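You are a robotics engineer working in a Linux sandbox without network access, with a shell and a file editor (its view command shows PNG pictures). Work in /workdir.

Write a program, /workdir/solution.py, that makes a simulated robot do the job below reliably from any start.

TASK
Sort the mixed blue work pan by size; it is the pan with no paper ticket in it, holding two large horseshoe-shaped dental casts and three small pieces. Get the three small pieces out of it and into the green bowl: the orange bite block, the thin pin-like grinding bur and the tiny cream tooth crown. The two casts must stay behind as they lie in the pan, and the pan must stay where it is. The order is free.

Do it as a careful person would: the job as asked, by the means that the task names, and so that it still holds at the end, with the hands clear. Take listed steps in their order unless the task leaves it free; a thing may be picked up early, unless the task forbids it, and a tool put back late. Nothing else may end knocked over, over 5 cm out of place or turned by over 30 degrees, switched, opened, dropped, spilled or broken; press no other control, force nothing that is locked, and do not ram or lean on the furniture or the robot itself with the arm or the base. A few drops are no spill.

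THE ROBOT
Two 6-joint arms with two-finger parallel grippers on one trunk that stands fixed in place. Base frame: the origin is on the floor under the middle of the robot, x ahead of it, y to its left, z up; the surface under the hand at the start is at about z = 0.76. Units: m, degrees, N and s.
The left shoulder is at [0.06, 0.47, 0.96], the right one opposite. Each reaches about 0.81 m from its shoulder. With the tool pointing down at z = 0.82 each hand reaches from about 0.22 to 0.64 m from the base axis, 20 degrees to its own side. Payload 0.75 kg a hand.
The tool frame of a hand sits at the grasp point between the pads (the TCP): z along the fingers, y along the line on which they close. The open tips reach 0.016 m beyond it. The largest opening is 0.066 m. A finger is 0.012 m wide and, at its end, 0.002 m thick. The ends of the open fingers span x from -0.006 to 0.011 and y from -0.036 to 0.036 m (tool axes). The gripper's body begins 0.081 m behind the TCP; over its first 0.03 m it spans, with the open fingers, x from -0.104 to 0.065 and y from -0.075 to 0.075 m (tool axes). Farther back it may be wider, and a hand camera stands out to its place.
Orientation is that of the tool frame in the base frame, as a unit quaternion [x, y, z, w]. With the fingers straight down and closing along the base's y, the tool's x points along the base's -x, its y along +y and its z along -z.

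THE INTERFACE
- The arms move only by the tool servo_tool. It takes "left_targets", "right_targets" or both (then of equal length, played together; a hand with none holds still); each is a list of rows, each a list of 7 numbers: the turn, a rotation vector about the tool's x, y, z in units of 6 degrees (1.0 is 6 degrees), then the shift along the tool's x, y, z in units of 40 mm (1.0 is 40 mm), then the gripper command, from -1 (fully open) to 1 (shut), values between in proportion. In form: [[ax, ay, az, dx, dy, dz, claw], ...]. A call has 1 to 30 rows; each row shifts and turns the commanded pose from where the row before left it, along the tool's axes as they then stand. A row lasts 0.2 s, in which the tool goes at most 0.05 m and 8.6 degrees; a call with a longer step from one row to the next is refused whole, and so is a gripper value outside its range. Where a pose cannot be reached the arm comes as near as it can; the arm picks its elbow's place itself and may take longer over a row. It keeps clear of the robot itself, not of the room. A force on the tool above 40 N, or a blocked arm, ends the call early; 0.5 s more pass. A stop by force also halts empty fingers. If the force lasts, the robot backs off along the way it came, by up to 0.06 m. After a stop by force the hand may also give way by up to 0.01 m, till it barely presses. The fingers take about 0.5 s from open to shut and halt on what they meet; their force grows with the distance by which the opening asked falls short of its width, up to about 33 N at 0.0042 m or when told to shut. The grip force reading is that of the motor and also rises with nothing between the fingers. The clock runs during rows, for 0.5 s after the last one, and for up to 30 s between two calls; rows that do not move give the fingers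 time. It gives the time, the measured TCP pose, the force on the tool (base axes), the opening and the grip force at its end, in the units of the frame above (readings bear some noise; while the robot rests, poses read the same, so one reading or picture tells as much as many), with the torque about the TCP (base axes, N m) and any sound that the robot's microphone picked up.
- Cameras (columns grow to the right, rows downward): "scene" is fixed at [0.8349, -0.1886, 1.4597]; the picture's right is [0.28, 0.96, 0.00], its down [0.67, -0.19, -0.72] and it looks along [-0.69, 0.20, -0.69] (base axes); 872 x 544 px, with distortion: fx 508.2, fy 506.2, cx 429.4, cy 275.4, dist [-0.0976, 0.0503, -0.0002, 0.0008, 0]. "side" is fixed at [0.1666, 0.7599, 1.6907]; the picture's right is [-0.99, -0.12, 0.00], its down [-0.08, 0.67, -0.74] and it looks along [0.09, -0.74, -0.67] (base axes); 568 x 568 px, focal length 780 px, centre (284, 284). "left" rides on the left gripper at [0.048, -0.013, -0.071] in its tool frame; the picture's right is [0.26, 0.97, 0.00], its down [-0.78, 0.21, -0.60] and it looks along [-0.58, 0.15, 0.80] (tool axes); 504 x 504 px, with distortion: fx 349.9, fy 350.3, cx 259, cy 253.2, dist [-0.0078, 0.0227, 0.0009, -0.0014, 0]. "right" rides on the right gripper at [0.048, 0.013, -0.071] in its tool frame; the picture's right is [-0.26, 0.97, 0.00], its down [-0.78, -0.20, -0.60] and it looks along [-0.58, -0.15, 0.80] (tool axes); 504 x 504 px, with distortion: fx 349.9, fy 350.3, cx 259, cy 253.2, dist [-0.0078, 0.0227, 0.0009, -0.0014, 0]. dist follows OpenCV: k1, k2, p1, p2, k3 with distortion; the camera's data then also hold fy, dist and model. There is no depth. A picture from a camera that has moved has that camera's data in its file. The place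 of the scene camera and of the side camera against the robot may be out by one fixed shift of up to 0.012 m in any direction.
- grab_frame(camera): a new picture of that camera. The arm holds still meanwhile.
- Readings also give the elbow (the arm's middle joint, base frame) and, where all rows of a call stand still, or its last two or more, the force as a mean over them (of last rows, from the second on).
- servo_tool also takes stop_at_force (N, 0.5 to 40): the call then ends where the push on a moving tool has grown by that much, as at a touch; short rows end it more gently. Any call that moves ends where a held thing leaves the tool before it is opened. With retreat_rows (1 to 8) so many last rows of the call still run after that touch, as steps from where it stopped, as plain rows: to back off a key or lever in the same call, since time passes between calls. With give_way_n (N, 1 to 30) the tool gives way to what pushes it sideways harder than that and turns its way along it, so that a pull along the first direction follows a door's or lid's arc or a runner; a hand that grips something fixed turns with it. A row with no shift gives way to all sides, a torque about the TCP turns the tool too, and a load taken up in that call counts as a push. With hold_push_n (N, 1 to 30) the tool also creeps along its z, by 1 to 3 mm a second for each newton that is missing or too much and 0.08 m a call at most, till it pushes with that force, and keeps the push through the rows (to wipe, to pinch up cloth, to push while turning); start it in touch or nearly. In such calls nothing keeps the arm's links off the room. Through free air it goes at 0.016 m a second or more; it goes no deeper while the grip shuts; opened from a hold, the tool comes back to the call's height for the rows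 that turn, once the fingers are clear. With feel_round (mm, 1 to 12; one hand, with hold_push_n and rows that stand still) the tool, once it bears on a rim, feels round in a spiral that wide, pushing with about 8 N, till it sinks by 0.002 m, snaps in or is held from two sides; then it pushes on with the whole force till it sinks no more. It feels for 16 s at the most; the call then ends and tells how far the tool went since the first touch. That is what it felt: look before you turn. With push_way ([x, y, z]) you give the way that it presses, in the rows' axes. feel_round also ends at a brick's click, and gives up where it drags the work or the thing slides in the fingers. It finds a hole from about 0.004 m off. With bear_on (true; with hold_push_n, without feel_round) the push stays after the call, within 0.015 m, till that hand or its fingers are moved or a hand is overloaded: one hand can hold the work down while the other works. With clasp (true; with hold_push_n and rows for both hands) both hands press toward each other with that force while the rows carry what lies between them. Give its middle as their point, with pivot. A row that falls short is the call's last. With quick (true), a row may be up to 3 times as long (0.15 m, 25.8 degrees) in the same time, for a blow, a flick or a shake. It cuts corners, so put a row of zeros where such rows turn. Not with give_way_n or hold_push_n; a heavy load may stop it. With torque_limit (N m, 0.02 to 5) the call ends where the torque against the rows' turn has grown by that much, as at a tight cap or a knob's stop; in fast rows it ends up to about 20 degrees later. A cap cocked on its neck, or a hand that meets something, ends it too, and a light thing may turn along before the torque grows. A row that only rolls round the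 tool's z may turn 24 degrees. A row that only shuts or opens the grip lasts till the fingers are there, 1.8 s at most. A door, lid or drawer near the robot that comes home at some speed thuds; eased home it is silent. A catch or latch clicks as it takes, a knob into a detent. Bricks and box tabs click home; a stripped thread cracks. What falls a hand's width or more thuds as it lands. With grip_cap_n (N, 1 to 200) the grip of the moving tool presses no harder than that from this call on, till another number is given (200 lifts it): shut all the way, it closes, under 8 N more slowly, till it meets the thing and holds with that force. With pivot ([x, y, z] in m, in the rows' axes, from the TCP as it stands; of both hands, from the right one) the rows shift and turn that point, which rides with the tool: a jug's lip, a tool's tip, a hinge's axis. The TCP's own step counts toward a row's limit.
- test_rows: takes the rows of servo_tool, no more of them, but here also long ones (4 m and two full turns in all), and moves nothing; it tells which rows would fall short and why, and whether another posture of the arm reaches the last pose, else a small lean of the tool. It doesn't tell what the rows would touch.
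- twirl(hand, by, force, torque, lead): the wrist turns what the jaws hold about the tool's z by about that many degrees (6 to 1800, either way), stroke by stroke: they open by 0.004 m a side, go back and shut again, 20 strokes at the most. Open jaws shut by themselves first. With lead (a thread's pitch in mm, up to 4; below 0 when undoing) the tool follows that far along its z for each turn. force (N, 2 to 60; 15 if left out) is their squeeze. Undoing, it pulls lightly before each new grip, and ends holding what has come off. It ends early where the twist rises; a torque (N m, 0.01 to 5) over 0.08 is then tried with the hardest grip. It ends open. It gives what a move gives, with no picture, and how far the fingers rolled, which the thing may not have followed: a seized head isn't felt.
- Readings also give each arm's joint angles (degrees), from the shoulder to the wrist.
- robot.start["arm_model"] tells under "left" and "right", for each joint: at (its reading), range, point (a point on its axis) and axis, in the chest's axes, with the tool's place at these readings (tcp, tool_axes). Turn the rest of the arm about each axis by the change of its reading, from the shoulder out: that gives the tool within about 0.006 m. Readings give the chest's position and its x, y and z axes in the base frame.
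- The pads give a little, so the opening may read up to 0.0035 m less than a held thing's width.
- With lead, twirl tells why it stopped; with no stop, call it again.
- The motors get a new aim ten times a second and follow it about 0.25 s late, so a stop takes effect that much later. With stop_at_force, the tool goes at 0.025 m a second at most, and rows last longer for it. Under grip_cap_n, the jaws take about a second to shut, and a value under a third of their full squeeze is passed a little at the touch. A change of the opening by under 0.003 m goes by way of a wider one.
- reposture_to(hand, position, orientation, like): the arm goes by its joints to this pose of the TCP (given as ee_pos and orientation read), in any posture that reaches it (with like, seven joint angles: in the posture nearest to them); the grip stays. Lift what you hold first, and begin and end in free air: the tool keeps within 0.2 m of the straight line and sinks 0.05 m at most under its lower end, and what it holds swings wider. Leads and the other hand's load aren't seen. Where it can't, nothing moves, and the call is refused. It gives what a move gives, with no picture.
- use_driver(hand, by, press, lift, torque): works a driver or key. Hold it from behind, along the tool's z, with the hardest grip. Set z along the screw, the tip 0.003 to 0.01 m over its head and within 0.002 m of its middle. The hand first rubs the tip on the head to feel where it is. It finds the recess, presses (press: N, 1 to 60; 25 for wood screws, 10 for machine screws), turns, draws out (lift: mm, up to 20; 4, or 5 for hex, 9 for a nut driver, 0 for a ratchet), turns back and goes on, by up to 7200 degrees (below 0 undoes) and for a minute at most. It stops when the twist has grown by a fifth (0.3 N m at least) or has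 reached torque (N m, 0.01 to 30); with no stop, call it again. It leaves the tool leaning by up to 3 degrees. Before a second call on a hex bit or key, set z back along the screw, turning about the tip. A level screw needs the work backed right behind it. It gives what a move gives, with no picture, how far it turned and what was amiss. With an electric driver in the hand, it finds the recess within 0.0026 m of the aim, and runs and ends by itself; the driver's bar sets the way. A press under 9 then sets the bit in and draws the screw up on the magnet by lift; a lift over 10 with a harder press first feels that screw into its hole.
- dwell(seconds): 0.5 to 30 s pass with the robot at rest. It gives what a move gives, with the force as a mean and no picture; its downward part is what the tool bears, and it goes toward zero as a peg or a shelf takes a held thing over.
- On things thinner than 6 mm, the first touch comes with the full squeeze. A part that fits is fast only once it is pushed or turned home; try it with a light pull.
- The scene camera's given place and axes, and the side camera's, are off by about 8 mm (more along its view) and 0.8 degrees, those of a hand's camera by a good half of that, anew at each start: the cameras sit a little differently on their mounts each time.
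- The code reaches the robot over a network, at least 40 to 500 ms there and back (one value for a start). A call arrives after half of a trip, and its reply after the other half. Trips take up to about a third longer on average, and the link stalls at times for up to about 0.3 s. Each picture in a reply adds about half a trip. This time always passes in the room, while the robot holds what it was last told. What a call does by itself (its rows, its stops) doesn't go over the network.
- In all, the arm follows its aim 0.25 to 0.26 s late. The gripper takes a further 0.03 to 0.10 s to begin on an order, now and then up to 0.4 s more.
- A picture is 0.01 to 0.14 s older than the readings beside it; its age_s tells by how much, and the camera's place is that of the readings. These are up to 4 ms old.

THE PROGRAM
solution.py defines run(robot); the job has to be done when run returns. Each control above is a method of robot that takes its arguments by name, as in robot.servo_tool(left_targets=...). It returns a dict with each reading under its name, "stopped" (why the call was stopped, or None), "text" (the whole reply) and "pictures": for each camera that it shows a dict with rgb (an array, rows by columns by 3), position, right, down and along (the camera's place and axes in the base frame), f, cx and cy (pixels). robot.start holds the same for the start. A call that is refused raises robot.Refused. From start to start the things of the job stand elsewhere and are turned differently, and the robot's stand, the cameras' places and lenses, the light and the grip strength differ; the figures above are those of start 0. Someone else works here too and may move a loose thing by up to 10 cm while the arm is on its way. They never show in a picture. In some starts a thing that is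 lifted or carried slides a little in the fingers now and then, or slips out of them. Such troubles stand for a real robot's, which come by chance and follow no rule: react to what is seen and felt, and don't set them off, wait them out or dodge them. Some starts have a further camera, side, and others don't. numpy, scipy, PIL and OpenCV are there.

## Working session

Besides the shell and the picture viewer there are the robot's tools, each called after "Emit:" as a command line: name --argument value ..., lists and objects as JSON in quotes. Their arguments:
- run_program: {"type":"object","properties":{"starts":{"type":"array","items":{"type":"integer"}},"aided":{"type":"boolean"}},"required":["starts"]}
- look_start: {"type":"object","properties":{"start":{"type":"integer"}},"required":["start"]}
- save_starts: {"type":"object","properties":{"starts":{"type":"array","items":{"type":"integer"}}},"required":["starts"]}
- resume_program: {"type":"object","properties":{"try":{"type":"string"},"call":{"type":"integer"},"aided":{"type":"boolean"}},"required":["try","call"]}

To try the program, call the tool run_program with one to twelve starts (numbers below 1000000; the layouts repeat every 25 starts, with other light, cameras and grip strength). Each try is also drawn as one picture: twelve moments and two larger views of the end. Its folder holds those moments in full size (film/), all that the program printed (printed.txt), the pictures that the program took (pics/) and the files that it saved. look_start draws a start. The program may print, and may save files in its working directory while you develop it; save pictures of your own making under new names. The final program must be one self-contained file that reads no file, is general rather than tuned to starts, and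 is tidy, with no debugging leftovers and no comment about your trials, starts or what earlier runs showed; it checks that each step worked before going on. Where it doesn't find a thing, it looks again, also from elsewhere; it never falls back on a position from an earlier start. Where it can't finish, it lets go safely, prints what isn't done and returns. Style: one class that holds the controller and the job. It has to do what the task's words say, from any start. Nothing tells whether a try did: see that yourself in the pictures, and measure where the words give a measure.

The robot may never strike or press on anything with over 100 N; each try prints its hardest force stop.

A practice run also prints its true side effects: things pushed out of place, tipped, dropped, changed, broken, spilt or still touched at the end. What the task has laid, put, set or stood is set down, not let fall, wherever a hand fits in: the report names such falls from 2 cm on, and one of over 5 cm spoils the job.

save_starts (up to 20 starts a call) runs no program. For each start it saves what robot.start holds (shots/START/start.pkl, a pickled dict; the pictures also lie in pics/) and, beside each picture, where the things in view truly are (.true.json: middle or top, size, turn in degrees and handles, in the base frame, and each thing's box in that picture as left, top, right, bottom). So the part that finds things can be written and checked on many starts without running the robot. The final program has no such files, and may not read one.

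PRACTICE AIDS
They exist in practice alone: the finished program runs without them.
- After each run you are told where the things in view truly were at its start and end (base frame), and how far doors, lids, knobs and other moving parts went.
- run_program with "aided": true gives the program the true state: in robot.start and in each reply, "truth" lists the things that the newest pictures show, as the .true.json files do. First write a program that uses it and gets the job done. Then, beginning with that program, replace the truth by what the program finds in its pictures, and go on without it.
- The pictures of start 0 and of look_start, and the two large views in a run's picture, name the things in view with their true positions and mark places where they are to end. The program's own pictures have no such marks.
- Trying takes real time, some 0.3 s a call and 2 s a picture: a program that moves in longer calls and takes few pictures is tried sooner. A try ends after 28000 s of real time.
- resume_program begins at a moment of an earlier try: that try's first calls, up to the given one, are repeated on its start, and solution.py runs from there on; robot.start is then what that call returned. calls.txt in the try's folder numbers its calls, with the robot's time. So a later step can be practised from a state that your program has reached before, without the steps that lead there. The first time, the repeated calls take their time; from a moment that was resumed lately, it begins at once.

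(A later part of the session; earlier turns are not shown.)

```bash
cd /workdir; cat src/p1_kin.py src/p2_est.py
```

```text
    # ---- Kinematics ----

    def make_arm(self, hand):
        model = self.robot.start["arm_model"][hand]
        used = [0, 1, 3, 4, 5, 6]
        chest = np.eye(4)
        chest[:3, :3] = np.transpose(self.robot.start["chest axes"])
        chest[:3, 3] = self.robot.start["chest position"]
        tool = frame(Rotation.from_matrix(np.transpose(model["tool_axes"])).as_rotvec(), model["tcp"])
        points = apply(chest, np.array(model["point"])[used])
        shoulder, elbow, wrist = points[[1, 2, 4]]
        return SimpleNamespace(
            used=used, home=np.radians(model["at"])[used], points=points, tool=chest @ tool,
            axes=unit(np.array(model["axis"])[used] @ chest[:3, :3].T),
            shoulder=shoulder, length=norm(elbow - shoulder) + norm(wrist - elbow),
            wrist=apply(inv(chest @ tool), wrist) - TIP,
            mount=inv(self.read_pose(hand)) @ self.given_pose(self.robot.start["pictures"][hand]),
            mount_votes=-0.15 * (norm(MOUNT_SHIFTS, axis=1) / 0.0035) ** 2, mount_shift=np.zeros(3),
            band=DEAD_BAND.copy(), slack=-SAG, opening=FULL_OPENING,
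            empty=None, holds=None, load=None, seen_at=None)

    def read_pose(self, hand):
        turn = Rotation.from_quat(self.reading[hand + "_orientation"]).as_rotvec()
        return frame(turn, self.reading[hand + "_ee_pos"])

    def read_joints(self, hand):
        return np.radians(self.reading[hand + "_joint angles"])[self.arms[hand].used]

    def forward(self, hand, joints):
        """The tool's pose at these joint angles, and its Jacobian (shift, then turn)."""
        arm = self.arms[hand]
        pose, points, axes = np.eye(4), [], []
        for point, axis, angle in zip(arm.points, arm.axes, joints - arm.home):
            points.append(apply(pose, point))
            axes.append(pose[:3, :3] @ axis)
            turn = frame(axis * angle)
            pose = pose @ placed(turn, point - turn[:3, :3] @ point)
        pose = pose @ arm.tool
        return pose, np.hstack([np.cross(axes, pose[:3, 3] - points), axes]).T

    def inverse(self, hand, target, joints):
        """The joint angles near the given ones that put the tool at the target."""
        for _ in range(30):
            pose, jacobian = self.forward(hand, joints)
            error = np.r_[target[:3, 3] - pose[:3, 3], turn_of(target @ inv(pose))]
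            if norm(error) < 1e-6:
                break
            step = np.linalg.solve(jacobian.T @ jacobian + 1e-7 * np.eye(6), jacobian.T @ error)
            joints = joints + step * min(1, 0.3 / abs(step).max())
        return joints

    def true_pose(self, hand, joints, read_pose, state):
        """Where the tool is, given its readings and the estimated errors of the joints."""
        true = self.forward(hand, joints + state[STATE[hand + " arm"]])[0]
        return true @ inv(self.forward(hand, joints)[0]) @ read_pose

    def tips(self, hand):
        """The pose of the point between the fingertips."""
        tool = self.true_pose(hand, self.read_joints(hand), self.read_pose(hand), self.state)
        return tool @ frame(shift=TIP)

    def stretch(self, hand, tips):
        """How far the arm is stretched at a pose of the tips (or at several); 1 is straight."""
        arm = self.arms[hand]
        wrist = tips[..., :3, :3] @ arm.wrist + tips[..., :3, 3]
        return norm(wrist - arm.shoulder, axis=-1) / arm.length

    def leaned(self, hand, tips, stretch):
        """The pose, leaned towards the shoulder as little as keeps the arm within that stretch."""
        axis = unit(np.cross([0, 0, 1], self.arms[hand].shoulder - tips[:3, 3]))
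        for angle in np.radians(np.arange(0, 35, 0.25)):
            pose = placed(frame(axis * angle) @ tips, tips[:3, 3])
            if self.stretch(hand, pose) <= stretch:
                break
        return pose

    # ---- Where the pan, the bowl, the cameras and the hands truly are ----

    @staticmethod
    def given_pose(picture):
        axes = np.transpose([picture["right"], picture["down"], picture["along"]])
        return frame(Rotation.from_matrix(axes).as_rotvec(), picture["position"])

    @staticmethod
    def frame_of(thing, state):
        place = state[STATE[thing]]
        return frame((0, 0, place[2] if thing == "pan" else 0), (place[0], place[1], TABLE))

    def make_view(self, camera, picture):
        """A picture with its colour maps and, for a hand's camera, the arm's readings."""
        rgb = cv2.GaussianBlur(picture["rgb"].astype(np.float32), (0, 0), 0.7)
        red, green, blue = cv2.split(rgb)
        blueness = np.maximum(0.96 * blue - (red + green) / 2 - 8, 0) * (blue > green)
        greenness = np.maximum(green - np.maximum(red, blue) - 2, 0)
        view = SimpleNamespace(
            camera=camera, picture=picture, rgb=rgb,
            blueness=np.minimum(blueness, 90) if camera in HANDS else blueness, greenness=greenness,
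            blue=np.minimum(blueness / (45 + 0.08 * blue), 1),
            green=np.minimum(greenness / (green + 30) / 0.14, 1))
        if camera in HANDS:
            view.joints, view.tool = self.read_joints(camera), self.read_pose(camera)
            view.opening = self.reading[camera + "_grip_width"]
        return view

    def grab(self, camera):
        return self.make_view(camera, self.robot.grab_frame(camera=camera)["pictures"][camera])

    def camera_pose(self, view, thing=None, state=None):
        """The view's camera in the frame of "pan", "bowl" or "tool", else in the base frame."""
        state = self.state if state is None else state
        error = state[STATE[view.camera]]
        if view.camera in HANDS:
            pose = frame(error[:3], TIP) @ frame(shift=error[3:] - TIP) @ self.arms[view.camera].mount
            if thing != "tool":
                pose = self.true_pose(view.camera, view.joints, view.tool, state) @ pose
        else:
            pose = self.given_pose(view.picture)
            pose = placed(frame(error[:3]) @ pose, pose[:3, 3] + error[3:])
        return inv(self.frame_of(thing, state)) @ pose if thing in STATE else pose

    def unhidden(self, view, margin=4):
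        """A map of the picture: 1 where no finger is in the way."""
        mask = np.ones_like(view.blue)
        if view.camera in HANDS:
            camera = self.camera_pose(view, "tool")
            outline = np.vstack([(0.021, 0.06, -0.036), (0.021, 0.02, -0.036), FINGER[1:],
                                 (-0.03, 0.008, -0.066), (-0.03, 0.06, -0.066), (0.0, 0.07, -0.05)])
            for side in (-1, 1):
                local = apply(inv(camera), (outline + (0, view.opening / 2, 0)) * (1, side, 1))
                pixels = local[:, :2] / np.maximum(local[:, 2:], 0.004) * view.picture["f"]
                pixels += view.picture["cx"], view.picture["cy"]
                cv2.fillPoly(mask, [pixels.round().astype(np.int32)], 0)
        return cv2.erode(mask, disc(margin))

    def edge_set(self, view, thing, state, points, along, outward, free, image, least, fine=None):
        """Those of the edge points that lie in the picture, with their pixels and normals.
        Across such an edge the image has a step of the least size; the fine image places it."""
        camera = self.camera_pose(view, thing, state)
        pixels = project(view.picture, camera, points)
        normals = outward_normals(view.picture, camera, points, along, outward)
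        keep = (points - camera[:3, 3]) @ camera[:3, 2] > 0.025
        if len(points):
            keep &= sample(free, pixels[None], 0)[0] > 0.99
        return SimpleNamespace(thing=thing, points=points[keep], pixels=pixels[keep],
                               normals=normals[keep], image=image, least=least, fine=fine,
                               outline=fine is not None)

    def pan_edges(self, view, state, free):
        """The pan's outline against its surroundings, and the creases round its floor."""
        eye = self.camera_pose(view, "pan", state)[:3, 3]
        free = free * (cv2.dilate(cv2.erode(view.green, disc(2)), disc(7)) < 0.5)
        spacing = 0.006 if view.camera in HANDS else 0.011
        top, low, floor = PAN_HEIGHT, PAN_LIP_HEIGHT, PAN_FLOOR
        outline = [((-PAN_RIM, PAN_END, top), (PAN_RIM, PAN_END, top)),
                   ((-PAN_RIM, PAN_LIP, low), (PAN_RIM, PAN_LIP, low))]
        creases = [((-PAN_IN, PAN_FLOOR_END, floor), (PAN_IN, PAN_FLOOR_END, floor))]
        for s in (-1, 1):
            outline += [((s * PAN_RIM, PAN_SLOPE, top), (s * PAN_RIM, PAN_END, top)),
                        ((s * PAN_OUT, PAN_SLOPE, top), (s * PAN_OUT, -PAN_END, low))]
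            creases += [((s * PAN_IN, -PAN_FLOOR_END, floor), (s * PAN_IN, PAN_FLOOR_END, floor))]
            if view.camera not in HANDS:
                outline += [((s * PAN_OUT, -PAN_END, 0), (s * PAN_OUT, PAN_END, 0)),
                            ((-PAN_OUT, s * PAN_END, 0), (PAN_OUT, s * PAN_END, 0))]

        points, along = line_points(outline, spacing, 24)
        across = unit(np.cross(points - eye, along))
        ahead, behind = (np.isfinite(pan_hit(eye, points - eye + s * 0.005 * across, PAN_OUT + 0.0015))
                         for s in (1, -1))
        seen = ahead != behind
        outward = np.where(ahead[:, None], -across, across)
        edges = [self.edge_set(view, "pan", state, points[seen], along[seen], outward[seen], free,
                               view.blue, 0.3, view.blueness)]
        points, along = line_points(creases, spacing)
        seen = pan_hit(eye, points * (0.95, 0.97, 1) - eye, PAN_RIM - 0.003) > 0.999
        return edges + [self.edge_set(view, "pan", state, points[seen], along[seen],
                                      np.cross(points - eye, along)[seen], free, view.rgb, 10)]

    def bowl_edges(self, view, state, free):
        """The part of the bowl's rim that stands out against its surroundings."""
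        eye = self.camera_pose(view, "bowl", state)[:3, 3]
        angles = np.linspace(0, 2 * np.pi, 60, endpoint=False)
        radial = np.c_[np.cos(angles), np.sin(angles), 0 * angles]
        points = BOWL_RIM * radial + (0, 0, BOWL_HEIGHT)
        seen = ((eye - points) * (radial - (0, 0, 0.15))).sum(1) < 0
        return [self.edge_set(view, "bowl", state, points[seen], np.cross([0, 0, 1], radial[seen]),
                              radial[seen], free, view.green, 0.4, view.greenness)]

    def linearise(self, view, edges, state, index):
        """How far each edge point lies outside its pixel, and how that changes with the state."""
        def offsets(x):
            return np.concatenate([
                ((project(view.picture, self.camera_pose(view, e.thing, x), e.points) - e.pixels)
                 * e.normals).sum(1) for e in edges])

        at = offsets(state)
        jacobian = np.zeros((len(at), len(state)))
        for i in index:
            jacobian[:, i] = (offsets(state + 1e-6 * np.eye(len(state))[i]) - at) / 1e-6
        return at, jacobian

    def rough_fit(self, view, edges, index):
        """The likely state that best lays the outlines on the picture, by a random search."""
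        edges = [e for e in edges if e.outline and len(e.points)]
        state = self.state.copy()
        if not edges:
            return state
        root = np.linalg.cholesky(self.covariance[np.ix_(index, index)])
        effect = self.linearise(view, edges, state, index)[1][:, index] @ root
        spread = np.percentile(norm(effect, axis=1), 80)
        if spread < 2.5:
            return state
        reach = int(min(4 * spread, 90))
        mean, shape = np.zeros(len(index)), np.eye(len(index))
        for share in (0.6, 0.5, 0.4, 0.3, 0.2, 0.15):
            width = int(np.clip(share * spread, 3, 16))
            table = np.vstack([step_table(e.image, e.pixels, e.normals, reach, width)
                               for e in edges]).clip(0, 1)
            tries = self.random.multivariate_normal(mean, shape, 2500)
            columns = np.clip((tries @ effect.T).round().astype(int) + reach, 0, 2 * reach)
            score = table[np.arange(len(table)), columns].sum(1) - 0.5 * (tries ** 2).sum(1)
            best = tries[np.argsort(-score)[:100]]
            mean, shape = best.mean(0), 1.3 * np.cov(best.T)
        state[index] += root @ mean
        return state

    @staticmethod
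    def match(edges, reach):
        """Move the edge points' pixels onto the edges in the picture; drop those that find none."""
        offset, size = strongest_step(edges.image, edges.pixels, edges.normals, reach, 3)
        if edges.outline:
            rough = edges.pixels + offset[:, None] * edges.normals
            offset += strongest_step(edges.fine, rough, edges.normals, 3, 2)[0]
        found = size > edges.least
        edges.pixels = (edges.pixels + offset[:, None] * edges.normals)[found]
        edges.points, edges.normals = edges.points[found], edges.normals[found]

    def fit(self, view, things):
        """A Kalman update on the outlines of these things: state, covariance and, for each thing,
        how many of its outline's points fit and how many were in view."""
        free = self.unhidden(view)
        makers = [{"pan": self.pan_edges, "bowl": self.bowl_edges}[thing] for thing in things]
        index = np.concatenate([STATE[part] for part in (view.camera, view.camera + " arm", *things) if part in STATE])
        state = self.rough_fit(view, [e for make in makers for e in make(view, self.state, free)], index)
        prior = information = inv(self.covariance)
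        for reach in (12, 7, 4, 4):
            edges = [e for make in makers for e in make(view, state, free)
                     if len(e.points) and (reach < 7 or e.outline)]
            expected = [len(e.points) for e in edges]
            support = {thing: (0, 0) for thing in things}
            if not edges:
                return self.state, self.covariance, support
            for e in edges:
                self.match(e, reach)
            offsets, jacobian = self.linearise(view, edges, state, index)
            noise, origin = max(0.8, reach / 4), state
            for _ in range(5):
                left = offsets + jacobian @ (state - origin)
                weighted = jacobian.T / (4 * (noise ** 2 + left ** 2))
                information = prior + weighted @ jacobian
                state = state - np.linalg.solve(information, weighted @ left + prior @ (state - self.state))
        fits = np.split(abs(left) < (4 if view.camera in HANDS else 1.5), np.cumsum([len(e.points) for e in edges]))
        for e, fit, count in zip(edges, fits, expected):
            if e.outline:
                support[e.thing] = (fit.sum(), count)
        return state, inv(information), support

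    def fit_mount(self, view):
        """Find how the hand's camera sits, from the outline of the dark fingers in all views so far."""
        arm = self.arms[view.camera]
        a, b, c, d, e = FINGER + (0, view.opening / 2, 0)
        lines = [(b + 0.04 * (a - b), b + 0.6 * (a - b)), (c + 0.1 * (d - c), c + 0.9 * (d - c)),
                 (d + 0.05 * (e - d), d + 0.55 * (e - d))]
        points, along = line_points(lines, 0.003)
        points, along, outward = (np.vstack([x, x * (1, -1, 1)]) for x in (points, along, points - (a + c + e) / 3))
        normals = outward_normals(view.picture, arm.mount, points, along, outward)[:, None]
        image = 2 * view.rgb.max(2) - view.rgb.min(2)
        steps = []
        for shifts in np.array_split(MOUNT_SHIFTS, 4):
            pixels = project(view.picture, arm.mount, points[:, None] - shifts)
            steps.append(np.nan_to_num(sample(image, pixels + 2 * normals) - sample(image, pixels - 2 * normals)))
        steps = np.hstack(steps)
        arm.mount_votes = votes = arm.mount_votes + (steps / (abs(steps) + 60)).sum(0)

        near = norm(MOUNT_SHIFTS - MOUNT_SHIFTS[votes.argmax()], axis=1) < 0.003
        weights = near * (votes - votes.max() + 0.1 * abs(votes.max())).clip(0) ** 2
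        shift = weights @ MOUNT_SHIFTS / weights.sum()
        gain = self.covariance[:, STATE[view.camera][3:]] / MOUNT_SPREAD ** 2
        self.state, arm.mount_shift = self.state + gain @ (shift - arm.mount_shift), shift

    def loosen(self, part, spread):
        """Allow for a change of this much in a part of the state."""
        self.covariance[STATE[part], STATE[part]] += np.square(spread)

    def reset(self, part, value, spread):
        self.state, self.covariance = self.state.copy(), self.covariance.copy()
        self.state[STATE[part]] = value
        self.covariance[STATE[part]] = self.covariance[:, STATE[part]] = 0
        self.loosen(part, spread)

    def guess(self, thing, views):
        """Where the silhouette of the bowl, or of a blue pan that holds something orange, best
        covers its colour in the views; None if no view shows that colour on the bench."""
        if thing == "bowl":
            corners = [(r * np.cos(a), r * np.sin(a), z) for a in np.radians(np.arange(0, 360, 20))
                       for r, z in ((0.03, 0), (BOWL_RADII[2], BOWL_HEIGHTS[2]), (BOWL_RIM, BOWL_HEIGHT))]
        else:
            corners = [(x, y, z) for x in (-PAN_RIM, PAN_RIM) for y in (PAN_LIP, PAN_SLOPE, PAN_END)
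                       for z in (0, pan_wall_height(y))]
        maps, seeds = [], []
        for view in views:
            camera, picture = self.camera_pose(view), view.picture
            mask = filled(view.green if thing == "bowl" else view.blue)
            orange = np.clip(4 * warmth(view.rgb) - 0.4, 0, 1)
            worth = mask - 0.4 + 5 * mask * orange * (thing == "pan")
            maps.append((picture, camera, (worth * self.unhidden(view))[::2, ::2].astype(np.float32)))
            _, _, stats, middles = cv2.connectedComponentsWithStats(mask)
            for i in 1 + np.argsort(-stats[1:, cv2.CC_STAT_AREA])[:3]:
                pixel = (middles[i] - (picture["cx"], picture["cy"])) / picture["f"]
                ray = camera[:3, :3] @ np.r_[pixel, 1]
                point = camera[:3, 3] + ray * (TABLE + 0.04 - camera[2, 3]) / min(ray[2], -1e-3)
                if stats[i, cv2.CC_STAT_AREA] > 500 and norm(point[:2]) < 0.75:
                    seeds.append(point[:2])

        def score(place):
            points = apply(frame((0, 0, place[2]), (place[0], place[1], TABLE)), corners)
            total = 0
            for picture, camera, worth in maps:
                hull = cv2.convexHull((project(picture, camera, points) / 2).round().astype(np.int32))
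                inside = cv2.fillConvexPoly(np.zeros_like(worth), hull, 1)
                scale = norm(points.mean(0) - camera[:3, 3]) / picture["f"]
                total += np.vdot(inside, worth) * min(scale, 0.0015) ** 2
            return total

        def climb(place):
            best = score(place)
            for size in (8, 4, 2, 1):
                steps = size * np.diag([0.003, 0.003, 0.02])[:len(STATE[thing])]
                for _ in range(6):
                    value, near = max(((score(place + s), place + s) for s in (*steps, *-steps)),
                                      key=lambda pair: pair[0])
                    if value <= best:
                        break
                    best, place = value, near
            return best, place[:len(STATE[thing])]

        yaws = [0] if thing == "bowl" else np.radians(np.arange(0, 360, 20))
        starts = sorted((np.r_[seed, yaw] for seed in seeds for yaw in yaws), key=score)[-8:]
        return max(map(climb, starts), key=lambda pair: pair[0])[1] if starts else None

    def locate(self, thing, views):
        """Search the whole bench for the pan or the bowl; True if its outline fits somewhere."""
        guess = self.guess(thing, views)
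        if guess is None:
            return False
        before, results = (self.state, self.covariance), []
        for start in [guess] if thing == "bowl" else [guess, guess + (0, 0, np.pi)]:
            self.state, self.covariance = before
            self.reset(thing, start, BOWL_SPREAD if thing == "bowl" else PAN_SPREAD)
            total = 0
            for view in views:
                state, covariance, support = self.fit(view, [thing])
                fitting, expected = support[thing]
                if fitting >= max(10, 0.3 * expected):
                    self.state, self.covariance, total = state, covariance, total + fitting
            results.append((total, self.state, self.covariance))
        total, self.state, self.covariance = max(results, key=lambda r: r[0])
        if total < (12 if thing == "bowl" else 35):
            self.state, self.covariance = before
            return False
        return True

    def survey_bench(self, things, views=()):
        """Find these things afresh with the fixed cameras and the given views."""
        cameras = [c for c in FIXED_CAMERAS if c in self.robot.start["pictures"]]
        views = [self.grab(camera) for camera in cameras] + list(views)
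        return all([self.locate(thing, views) for thing in things])

    def look(self, hand):
        """Take a picture with the hand's camera and correct the estimates by it. Whatever is
        no longer where it was is searched for."""
        view, arm = self.grab(hand), self.arms[hand]
        if arm.seen_at is None:
            shift = np.zeros((3, len(self.state)))
            shift[:, STATE[hand + " arm"]] = self.forward(hand, view.joints)[1][:3] / TIP_SPREAD
            self.covariance = inv(inv(self.covariance) + shift.T @ shift)
        else:
            self.loosen(hand + " arm", 0.003 + 0.02 * np.minimum(abs(view.joints - arm.seen_at), 0.3))
        arm.seen_at = view.joints

        if view.opening > 0.013 and not arm.holds:
            self.fit_mount(view)
        lost = self.follow(view)
        if lost:
            self.survey_bench(lost, [view])
            self.follow(view)
        return view

    def follow(self, view):
        """Correct the estimates by a view, allowing for a nudge if that fits it clearly better.
        Returns the things that are not where they were."""
        before = self.covariance.copy()
        state, covariance, support = self.fit(view, ["pan", "bowl"])
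        doubtful = [thing for thing, (fitting, expected) in support.items() if fitting < 0.85 * expected - 2]
        if doubtful:
            for thing in doubtful:
                self.loosen(thing, PAN_SPREAD if thing == "pan" else BOWL_SPREAD)
            nudged = self.fit(view, ["pan", "bowl"])
            self.covariance = before
            if sum(nudged[2][thing][0] - support[thing][0] for thing in support) >= 5:
                state, covariance, support = nudged
        lost = [thing for thing, (fitting, expected) in support.items() if expected >= 15 and fitting < 0.4 * expected]
        if not lost:
            self.state, self.covariance = state, covariance
        view.support = support
        return lost
```

```bash
cd /workdir; cat src/p3_det.py; cat dev/rep.py; cat dev/ed.py; ls runs | tail -12; ls runs/012_start11 | head
```

```text
    # ---- The pieces ----

    def plan_view(self, view, thing, height):
        """The picture laid flat on a level over the floor of the pan or the bowl, with a map of
        where that level is in view."""
        x, y = np.meshgrid(*(np.arange(-half, half, CELL) for half in PLAN_SIZE[thing]))
        points = np.dstack([x, y, 0 * x + height + FLOOR[thing]])
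        camera = self.camera_pose(view, thing)
        eye, pixels = camera[:3, 3], project(view.picture, camera, points)
        shown = (sample(self.unhidden(view), pixels, 0) > 0.99) & (unit(points - eye) @ camera[:3, 2] > 0.6)
        if thing == "pan":
            limit = np.array([PAN_IN, PAN_FLOOR_END, 1])
            rays = (points.clip(-limit, limit) - eye).reshape(-1, 3)
            for half_width in (PAN_IN + 0.0005, PAN_RIM):
                shown &= pan_hit(eye, rays, half_width).reshape(x.shape) > 0.999
            shown &= sample(cv2.dilate(cv2.erode(view.green, disc(9)), disc(14)), pixels, 0) < 0.5
            inside = (abs(points) < limit).all(2)
        else:
            inside = np.hypot(x, y) < BOWL_RADII[1]
        rgb = cv2.remap(view.rgb, pixels.astype(np.float32), None, cv2.INTER_LINEAR,
                        borderMode=cv2.BORDER_REPLICATE)
        return SimpleNamespace(rgb=rgb, shown=shown, inside=inside, places=points[..., :2])

    @staticmethod
    def large_things(plan):
        """A mask for each large patch on the pan's floor that is neither blue nor glare."""
        red, _, blue = cv2.split(plan.rgb)
        around = cv2.morphologyEx(blue, cv2.MORPH_CLOSE, disc(20))
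        grey = (red + 5) / (blue + 5)
        mask = (((red > 0.72 * blue) & (blue < 0.88 * around)) | (red > blue + 6)
                | (grey > cv2.morphologyEx(grey, cv2.MORPH_OPEN, disc(20)) + 0.3))
        mask = cv2.morphologyEx(mask.astype(np.uint8), cv2.MORPH_CLOSE, disc(3))
        cores = cv2.morphologyEx(mask * (plan.shown & plan.inside), cv2.MORPH_OPEN, disc(4))
        count, labels, stats, _ = cv2.connectedComponentsWithStats(cores)
        return [labels == i for i in range(1, count) if stats[i, cv2.CC_STAT_AREA] * CELL ** 2 > 3e-4]

    def map_casts(self, view):
        """Add the large pale things in this view to the map of what the fingers must avoid."""
        plan = self.plan_view(view, "pan", CAST_HEIGHT / 2)
        cast = np.zeros_like(plan.shown)
        for patch in self.large_things(plan):
            if np.median(warmth(plan.rgb[patch])) < 0.2:
                cast |= patch
        self.cast_votes = np.clip(self.cast_votes + 2.0 * cast - plan.shown, -0.5, 1.5)
        self.cast_distance = CELL * cv2.distanceTransform((self.cast_votes <= 0).astype(np.uint8), cv2.DIST_L2, 3)

    def outline_scores(self, name, thing, plans, angles):
        """For each angle and every second cell, how well the piece's outline stands out there:
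        its probes on the piece are to be greyer or paler than those on the floor beside them."""
        piece, layers = PIECES[name], []
        for plan in plans:
            red, green, blue = cv2.split(plan.rgb)
            own, other, share = (blue, (red + green) / 2, 0.7) if thing == "pan" else (green, red, 1.0)
            layers.append(np.where(plan.shown, [share * other - own, 200 * (other + 5) / (own + 5)], np.nan))
        pale, grey = np.min(layers, 0)
        floor = np.minimum(grey, 145)
        if thing == "pan" and name != "bite block":
            for patch in self.large_things(plans[-1]):
                floor[patch] = np.inf
        margin, (rows, columns) = 64, grey.shape
        maps = np.pad([pale, grey, floor], ((0, 0), (margin, margin), (margin, margin)), constant_values=np.nan)

        scores = np.zeros((len(angles), *grey[::2, ::2].shape), np.float32)
        for score, angle in zip(scores, angles):
            for probe in piece.probes:
                cells = (np.array(probe) @ frame((0, 0, angle))[:2, :2].T / CELL).round().astype(int) + margin
                on, *beside = (maps[:, y:y + rows:2, x:x + columns:2] for x, y in cells)
                paler, greyer, not_floor = np.min([on[[0, 1, 1]] - near for near in beside], 0)
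                contrast = np.minimum(np.maximum(paler, greyer) if name == "bur" else paler, not_floor).clip(-5)
                score += np.nan_to_num(contrast / (abs(contrast) + 12), nan=0.25)
        return scores / len(piece.probes)

    def candidates(self, view, name, thing):
        """The places in the pan or the bowl that look most like the piece: each with its angle,
        its merit and whether it also has the piece's own colour."""
        piece = PIECES[name]
        plans = [self.plan_view(view, thing, height) for height in piece.levels]
        angles = np.radians([0] if name == "crown" else np.arange(0, 180, 5))
        scores = self.outline_scores(name, thing, plans, angles)
        places, best = plans[0].places[::2, ::2], scores.max(0) * plans[0].inside[::2, ::2]
        found = []
        while best.max() > FAINT and len(found) < 8:
            merit = best.max()
            distance = norm(places - places[np.unravel_index(best.argmax(), best.shape)], axis=2)
            best[distance < 0.008 + piece.size[0] / 3] = 0
            weights = (scores[:, distance < 0.008] - merit + 0.1).clip(0) ** 2
            place = weights.sum(0) @ places[distance < 0.008] / weights.sum()
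            angle = np.angle(weights.sum(1) @ np.exp(2j * angles)) / 2
            points = place + np.array([probe[0] for probe in piece.probes]) @ frame((0, 0, angle))[:2, :2].T
            colours = sample(plans[-1].rgb, (points[None] + PLAN_SIZE[thing]) / CELL, 0)[0]
            red, green, blue = colours.T
            tinted = {"bur": (green - 0.4 * red - 0.6 * blue)[green > red + 10].max(initial=0) > 4,
                      "crown": np.median(warmth(colours)) < 0.35 and np.median(red - 0.6 * blue) > 0,
                      "bite block": np.median(warmth(colours)) > 0.17}[name]
            found.append(SimpleNamespace(place=place, angle=angle, merit=merit, tinted=tinted))
        return found

    def sight(self, view, name):
        """Note where the view shows the piece in the pan; False if it does not show it. Where the
        piece was last seen a faint outline will do, elsewhere it must be beyond doubt."""
        known, rated = self.spots.get(name), []
        for spot in self.candidates(view, name, "pan"):
            if known and norm(spot.place - known.place) < 0.012:
                rated.append((spot.merit + 0.2, spot))
            elif spot.tinted and spot.merit > PIECES[name].sure:
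                rated.append((spot.merit, spot))
        if rated:
            self.spots[name] = max(rated, key=lambda pair: pair[0])[1]
        return bool(rated)

import pickle,sys,numpy as np,cv2,importlib
sys.path.insert(0,'/workdir/dev')
import core
from core import *
def dec(P): return {c:dict(p,rgb=cv2.imdecode(p['rgb'],1)) for c,p in P.items()}
def load(run):
    d=pickle.load(open(f'/workdir/runs/{run}/log.pkl','rb')); st=dict(d['start'],pictures=dec(d['start']['pictures']))
    return PanSorter(SimpleNamespace(start=st,Refused=RuntimeError)),d['log']
def joints_log(run):
    j,log=load(run); cmd={h:j.read_pose(h) for h in HANDS}; prev={h:j.read_joints(h) for h in HANDS}; pc=dict(prev); out=[]
    for i,e in enumerate(log):
        if e['call']!='servo_tool': continue
        h='left' if 'left_targets' in e['kw'] else 'right'; j.reading=e['o']; j.state=e['state']
        for r in e['kw'][h+'_targets']: cmd[h]=cmd[h]@frame(np.radians(6*np.array(r[:3])),.04*np.array(r[3:6]))
        q0=j.read_joints(h); q=j.inverse(h,j.read_pose(h),q0); qc=j.inverse(h,cmd[h],q); J=j.forward(h,q)[1]
        tau=J.T@np.r_[e['o'][h+'_ft_force'],e['o'][h+'_wrist_torque']]
        out.append(dict(i=i+1,h=h,q=q,q0=q0,lag=qc-q,lag0=qc-q0,dq=q-prev[h],dc=qc-pc[h],tau=tau,J=J,stack=e['stack'],tips=j.tips(h),n=len(e['kw'][h+'_targets']),o=e['o'],e=e)); prev[h]=q; pc[h]=qc
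    return out
NAMES = {'bite block': 'bite block', 'bur': 'grinding bur', 'crown': 'porcelain crown'}
def views(run):
    """yields (job, index, view, truth spots, entry) for each hand-camera look"""
    j,log=load(run); T={}
    for t in j.robot.start.get('truth') or []: T[t['name']]=t
    for i,e in enumerate(log):
        for t in e['o'].get('truth') or []: T[t['name']]=t
        if 'after' in e:
            h=e['kw']['camera']; j.reading=e['reading']; j.state=e['after']; j.covariance=e['cov']; j.delivered=e['delivered']; j.arms[h].holds=e['holds'][h]
            v=j.make_view(h,dec(e['o']['pictures'])[h]); S={}
            for thing,nm in (('pan','blue work pan'),('bowl','green mixing bowl')):
                if nm not in T: continue
                P=T[nm]; Tp=frame((0,0,np.radians(P['yaw']) if thing=='pan' else 0),(*P['centre'][:2],TABLE))
                for n,m in NAMES.items():
                    if m in T:
                        p=apply(inv(Tp),T[m]['centre'])
                        if (thing=='pan' and abs(p[0])<PAN_IN and abs(p[1])<.165 and p[2]<.02) or (thing=='bowl' and norm(p[:2])<.05 and p[2]<.04):
                            S[thing,n]=SimpleNamespace(place=p[:2],z=p[2],angle=np.radians(T[m].get('yaw',0)-(P['yaw'] if thing=='pan' else 0)+(90 if n=='bur' else 0)))
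            yield j,i+1,v,S,e
def crop(plan,place,r=.03,s=2):
    im=plan.rgb[...,::-1].copy(); im[~plan.shown]=im[~plan.shown]*.4+(0,0,60); c=(place-plan.places[0,0])/CELL; n=int(2*r/CELL)
    return cv2.resize(cv2.getRectSubPix(im.astype(np.uint8),(n,n),(float(c[0]),float(c[1]))),None,fx=s,fy=s)
def sub(f,a,b,n=1):
    s=open(f).read(); assert s.count(a)>=1,('missing',a[:60]); assert n!=1 or s.count(a)==1,('multi',a[:60]); open(f,'w').write(s.replace(a,b))
def cut(f,a,b,new):
    """replace from marker a up to (not including) marker b (None = end)"""
    s=open(f).read(); i=s.index(a); j=len(s) if b is None else s.index(b,i+1); open(f,'w').write(s[:i]+new+s[j:])
010_start10
010_start6
010_start7
010_start8
011_start11
011_start12
011_start6
011_start8
011_start9
012_start11
012_start13
012_start17
calls.txt
film
film.png
log.pkl
pics
printed.txt
solution.py
trace.txt
```

```bash
cd /workdir; python3 - <<'E'
import re
for run in ('012_start11','012_start17'):
    L=open(f'runs/{run}/trace.txt').read().split('\n')
    # print for each cycle: plan line, last sight err, final creep, grip, result
    cyc=[];cur=[]
    for l in L:
        cur.append(l)
        if 'RESULT' in l: cyc.append(cur);cur=[]
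    for c in cyc:
        res=c[-1].split('RESULT')[1]
        h=res.split('bu')[1][1]
        plan=[l for l in c if ' plan bur '+{'l':'left','r':'right'}[h] in l]
        gi=[i for i,l in enumerate(c) if 'GRIP' in l]
        g=c[gi[0]] if gi else ''
        lastcr=[l for l in c[:gi[0]] if '  cr ' in l][-1] if gi else ''
        si=[l for l in c[:gi[0]] if 'sight bur' in l][-1] if gi else ''
        print(res.ljust(24),plan[-1].split('bur')[1][6:44].ljust(40),'|',re.findall(r'z[-\d.]+',lastcr),lastcr.split(' F ')[-1][:14],'|',g.split('->')[-1],'|',si.split('True')[-1])
E
```

```text
Traceback (most recent call last):
  File "<stdin>", line 15, in <module>
IndexError: list index out of range
```

```bash
cd /workdir; cat > dev/c1.py <<'E'
import re,sys
for run in sys.argv[1:]:
    L=open(f'runs/{run}/trace.txt').read().split('\n')
    cyc=[];cur=[]
    for l in L:
        cur.append(l)
        if 'RESULT' in l: cyc.append(cur);cur=[]
    print(run)
    for c in cyc:
        res=c[-1].split('RESULT')[1]
        h=re.search(r'\d([lr])c',res).group(1)
        plan=[l for l in c if ' plan ' in l and {'l':'left','r':'right'}[h] in l]
        gi=[i for i,l in enumerate(c) if 'GRIP 0' in l or ('GRIP' in l and 'pick' in l)]
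        gi=[i for i,l in enumerate(c) if 'GRIP' in l and any('LINE_UP' in x for x in c[:i])]
        if not gi: print(res,'no grip',[l for l in c if 'LINE_UP' in l or 'LOWER' in l]); continue
        g=[c[i] for i in gi[:2]]
        lastcr=[l for l in c[:gi[0]] if '  cr ' in l][-1]
        si=[l for l in c[:gi[0]] if 'sight ' in l][-1]
        print(res.ljust(24),re.search(r'\[.*?\]',plan[-1]).group(0).ljust(20),'|',re.findall(r'z[-\d.]+',lastcr)[0],lastcr.split(' F ')[-1][:14],'|',[x.split('->')[-1] for x in g],'|',si.split('True')[-1])
E
python3 dev/c1.py 012_start11 012_start17
```

```text
012_start11
 bu0lc0:ok               [-0.0  5.0  0.0]     | z3.7 [-13  15   7]  | [' (0.001, 33.5)', ' (0.0078, 0.0)'] |  [-13.2  55.0] m0.81 err [-0.2 -0.0]
 bu1lc1:ok               [ 30.0   5.0   0.0]  | z3.8 [-2  2 10] w 0 | [' (0.0014, 22.3)', ' (0.0014, 22.7)'] |  [-22.4  48.6] m0.72 err [-2.4  0.6]
 bu0lc0:F@80             [ 6.0  5.0  0.0]     | z4.2 [-8  8 10] w 0 | [' (0.0, 24.3)', ' (0.0138, 0.2)'] |  [-12.6  51.0] m0.86 err [ 1.4 -0.0]
 bu1lc1:F@104            [-130.0   -5.0    0.0] | z4.1 [-5  5  7] w 0 | [' (0.002, 5.9)', ' (0.002, 5.7)'] |  [-13.6  70.6] m0.87 err [ 1.4  0.6]
 bu0lc1:ok               [-129.0   -5.0    0.0] | z3.9 [ 0  1  9] w 0 | [' (0.0011, 33.0)', ' (0.0101, 0.1)'] |  [-13.6  69.6] m0.87 err [ 1.4  0.6]
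 bu1lc1:F@162 no grip ['170 344.5 LOWER left -> False', '173 344.5 LINE_UP bur left -> False']
 bu0lc4:ok               [-120.0    5.0    0.0] | z3.0 [-1  0 11] w 0 | [' (0.001, 32.7)', ' (0.0081, 0.1)'] |  [   3.3  119.9] m0.86 err [  0.3  72.9]
 bu1lc6:LOST@209 pan5    [-95.0 -10.0   2.0]  | z3.5 [ 1 -1 10] w 0 | [' (0.0023, 3.7)', ' (0.0023, 4.0)'] |  [ 27.0 -21.5] m0.81 err [ 0.0 -1.5]
 bu1lc4:ok pan8          [-163.0    0.0    2.0] | z4.5 [-7  8 12] w 0 | [' (0.003, 8.4)', ' (0.0024, 32.8)'] |  [-21.1 -36.9] m0.84 err [ 0.9 -1.9]
 bu0lc0:F@275            [-11.0   0.0   0.0]  | z4.0 [-9  8 10] w 0 | [' (0.0, 25.9)', ' (0.0143, 0.1)'] |  [-0.3 64.5] m0.84 err [ 0.7 -5.5]
 bu1lc13:ok              [-87.0   0.0   0.0]  | z2.9 [ 3 -4  9] w 0 | [' (0.0262, 6.2)', ' (0.0256, 32.4)'] |  [-4.2 31.0] m0.83 err [ 0.8 -2.0]
 bu0lc0:ok pan7          [-17.0   0.0   0.0]  | z3.5 [-5  3 11] w 0 | [' (0.001, 32.8)', ' (0.0083, 0.7)'] |  [ 19.4  54.8] m0.85 err [ 0.3  0.1]
 bu1lc0:F@362            [-45.0   0.0   0.0]  | z3.6 [-7  7  8] w 0 | [' (0.0012, 14.2)', ' (0.0012, 13.8)'] |  [ 12.9  52.7] m0.84 err [ 1.9 -6.7]
 bu0lc0:F@384 pan7       [-44.0   0.0   0.0]  | z3.7 [-9  8 10] w 0 | [' (0.0, 25.6)', ' (0.0139, 0.0)'] |  [ 14.6  60.1] m0.85 err [ 0.7 -1.5]
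 bu1lc2:ok               [-65.0 -15.0  -2.0]  | z4.9 [-13  12  10]  | [' (0.0014, 19.4)', ' (0.0014, 19.3)'] |  [-1.0 43.2] m0.87 err [ 1.9  1.3]
 bu0lc0:ok pan5          [-102.0    0.0    0.0] | z3.1 [-3  3  9] w 0 | [' (0.001, 32.5)', ' (0.0076, 0.0)'] |  [  2.0  49.8] m0.87 err [ 0.6  0.7]
 bu1lc0:F@479            [-115.0    0.0    0.0] | z3.1 [-7  6  7] w 0 | [' (0.0018, 7.5)', ' (0.0018, 7.7)'] |  [-9.3 57.2] m0.85 err [ 1.4  4.0]
 bu0lc0:ok               [-116.0    0.0    0.0] | z2.9 [-4  5 11] w 0 | [' (0.001, 32.9)', ' (0.0079, 0.0)'] |  [-13.6  57.8] m0.86 err [ 0.4  1.8]
 bu1lc1:ok               [-123.0  -10.0    0.0] | z3.0 [-3  5 11] w 0 | [' (0.0015, 15.1)', ' (0.0015, 14.9)'] |  [-20.4  51.3] m0.91 err [ 0.7  5.0]
 bu0lc0:ok               [-109.0    0.0    0.0] | z1.9 [ 6 -5  9] w 0 | [' (0.0008, 33.1)', ' (0.0078, 0.0)'] |  [ 13.8  48.9] m0.88 err [ 1.8  1.7]
 bu1lc2:ok pan5          [-122.0  -10.0    0.0] | z3.3 [-3  4 11] w 0 | [' (0.0016, 8.5)', ' (0.0012, 33.4)'] |  [-18.3  55.4] m0.89 err [ 0.6  9.2]
 bu0lc1:ok               [ 28.0   0.0   0.0]  | z3.9 [-16  15   9]  | [' (0.0007, 33.2)', ' (0.0081, 0.1)'] |  [  2.3  61.3] m0.86 err [ 2.4  2.8]
 bu1lc1:F@671            [26.0 -5.0 -2.0]     | z4.3 [-4  4 10] w 0 | [' (0.0017, 6.8)', ' (0.0017, 6.6)'] |  [ 26.6  51.1] m0.87 err [ 2.2  3.8]
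012_start17
 bu0lc0:ok               [-1.0  5.0 -0.0]     | z4.5 [-2  4  9] w 0 | [' (0.0013, 33.0)', ' (0.0097, 0.1)'] |  [-14.3  55.0] m0.86 err [-1.3  0.0]
 bu1lc1:F@45             [ 19.0   0.0   0.0]  | z4.3 [ 1 -2  9] w 0 | [' (0.0013, 12.7)', ' (0.0013, 12.7)'] |  [ 13.4  60.7] m0.83 err [ 0.4 -1.3]
 bu0lc1:ok               [20.0 -5.0  0.0]     | z4.7 [-8 12  9] w 0 | [' (0.0009, 33.0)', ' (0.0079, 0.1)'] |  [ 12.5  58.5] m0.81 err [-1.5 -6.5]
 bu1lc1:F@97             [ 27.0   0.0   0.0]  | z4.4 [-11  13   7]  | [' (0.0019, 5.7)', ' (0.0019, 5.8)'] |  [-1.4 64.1] m0.71 err [ 0.6  0.1]
 bu0lc1:ok pan6          [ 27.0   0.0   0.0]  | z3.9 [-2  3  9] w 0 | [' (0.001, 33.4)', ' (0.0077, 0.1)'] |  [-3.4 66.9] m0.70 err [-0.4 -0.1]
 bu1lc0:ok pan5          [ 6.0 -5.0 -0.0]     | z4.6 [-15  16   8]  | [' (0.0016, 8.6)', ' (0.001, 32.6)'] |  [ 22.7  65.0] m0.82 err [-0.1 -5.4]
 bu0lc1:ok               [-69.0   0.0  -2.0]  | z4.3 [-12  15   8]  | [' (0.001, 32.4)', ' (0.008, 0.0)'] |  [-19.4  48.1] m0.85 err [ 2.6 -8.2]
 bu1lc0:ok               [-84.0  -5.0   0.0]  | z4.9 [-12  14   8]  | [' (0.0019, 12.5)', ' (0.0019, 11.8)'] |  [ 18.7  62.2] m0.88 err [ 1.0 -7.2]
 bu0lc0:ok               [-98.0   0.0   0.0]  | z3.9 [-7 10  9] w 0 | [' (0.0008, 32.5)', ' (0.0078, 0.0)'] |  [-9.0 61.9] m0.87 err [ 2.2 -5.9]
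 bu1lc0:ok               [-89.0  -5.0   0.0]  | z3.6 [-5  6  9] w 0 | [' (0.0017, 9.1)', ' (0.001, 32.7)'] |  [ 15.0  61.7] m0.88 err [ 1.6 -8.1]
 bu0lc1:ok pan6          [-115.0   -5.0    0.0] | z4.5 [-2  3  9] w 0 | [' (0.0013, 33.3)', ' (0.0102, 0.1)'] |  [-9.6 48.7] m0.89 err [ 1.2 -4.7]
 bu1lc2:F@334            [37.0 -5.0 -2.0]     | z5.8 [-4  4  9] w 0 | [' (0.0019, 6.3)', ' (0.0019, 6.6)'] |  [ 18.5  75.5] m0.85 err [ 1.3  0.2]
 bu0lc2:ok               [35.0  0.0 -2.0]     | z3.2 [-9  9  7] w 0 | [' (0.0009, 33.6)', ' (0.0083, 0.1)'] |  [ 17.9  81.2] m0.86 err [ 0.9  4.0]
 bu1lc2:ok               [18.0  0.0 -4.0]     | z5.2 [-12  16   8]  | [' (0.0017, 8.2)', ' (0.001, 32.8)'] |  [-6.4 58.7] m0.86 err [ 2.3  4.4]
 bu0lc5:ok               [-17.0 -10.0  -4.0]  | z5.9 [  8 -12  10]  | [' (0.0018, 33.0)', ' (0.009, 0.1)'] |  [  9.9  50.0] m0.84 err [ 0.5  3.5]
 bu1lc3:ok pan6          [ 2.0 -5.0 -2.0]     | z5.0 [-14  19   9]  | [' (0.0019, 10.6)', ' (0.0019, 11.0)'] |  [-0.3 58.7] m0.86 err [ 1.2  5.5]
 bu0lc2:ok pan5          [-10.0 -10.0  -2.0]  | z5.7 [-12  19  11]  | [' (0.0015, 33.2)', ' (0.0089, 0.0)'] |  [  7.1  62.5] m0.59 err [ 0.0  5.2]
 bu1lc2:ok pan5          [-23.0 -15.0  -2.0]  | z5.7 [-1  1 12] w 0 | [' (0.002, 7.8)', ' (0.002, 8.1)'] |  [ 19.3  53.0] m0.84 err [ 0.6  0.3]
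 bu0lc4:F@553            [ 177.0    5.0    2.0] | z6.3 [-11  15   8]  | [' (0.0, 25.6)', ' (0.0137, 0.0)'] |  [-22.8  51.9] m0.71 err [ 3.5 -6.4]
 bu1lc3:F@575            [19.0  5.0 -4.0]     | z6.1 [-13  17  10]  | [' (0.0003, 5.3)', ' (0.0003, 5.6)'] |  [-26.1  63.1] m0.91 err [ 2.6 -5.9]
 bu0lc3:ok pan7          [ 20.0  10.0   0.0]  | z6.1 [-13  16   7]  | [' (0.0011, 32.6)', ' (0.0102, 0.1)'] |  [-39.9  95.7] m0.88 err [ 1.9  1.1]
 bu1lc3:ok pan5          [-28.0 -15.0  -2.0]  | z4.9 [-14  20   9]  | [' (0.0017, 11.7)', ' (0.0017, 11.4)'] |  [ 17.4  47.8] m0.86 err [ 0.1 -8.7]
 bu0lc2:ok               [-40.0 -20.0   0.0]  | z5.9 [-5  6  9] w 0 | [' (0.001, 32.9)', ' (0.0091, 0.1)'] |  [ 29.5  55.1] m0.87 err [ 0.1 -9.0]
 bu1lc1:ok               [-65.0 -15.0   0.0]  | z5.9 [-4  7  9] w 0 | [' (0.0015, 8.3)', ' (0.0011, 33.0)'] |  [ 20.8  62.0] m0.90 err [ 1.6 -9.3]
```

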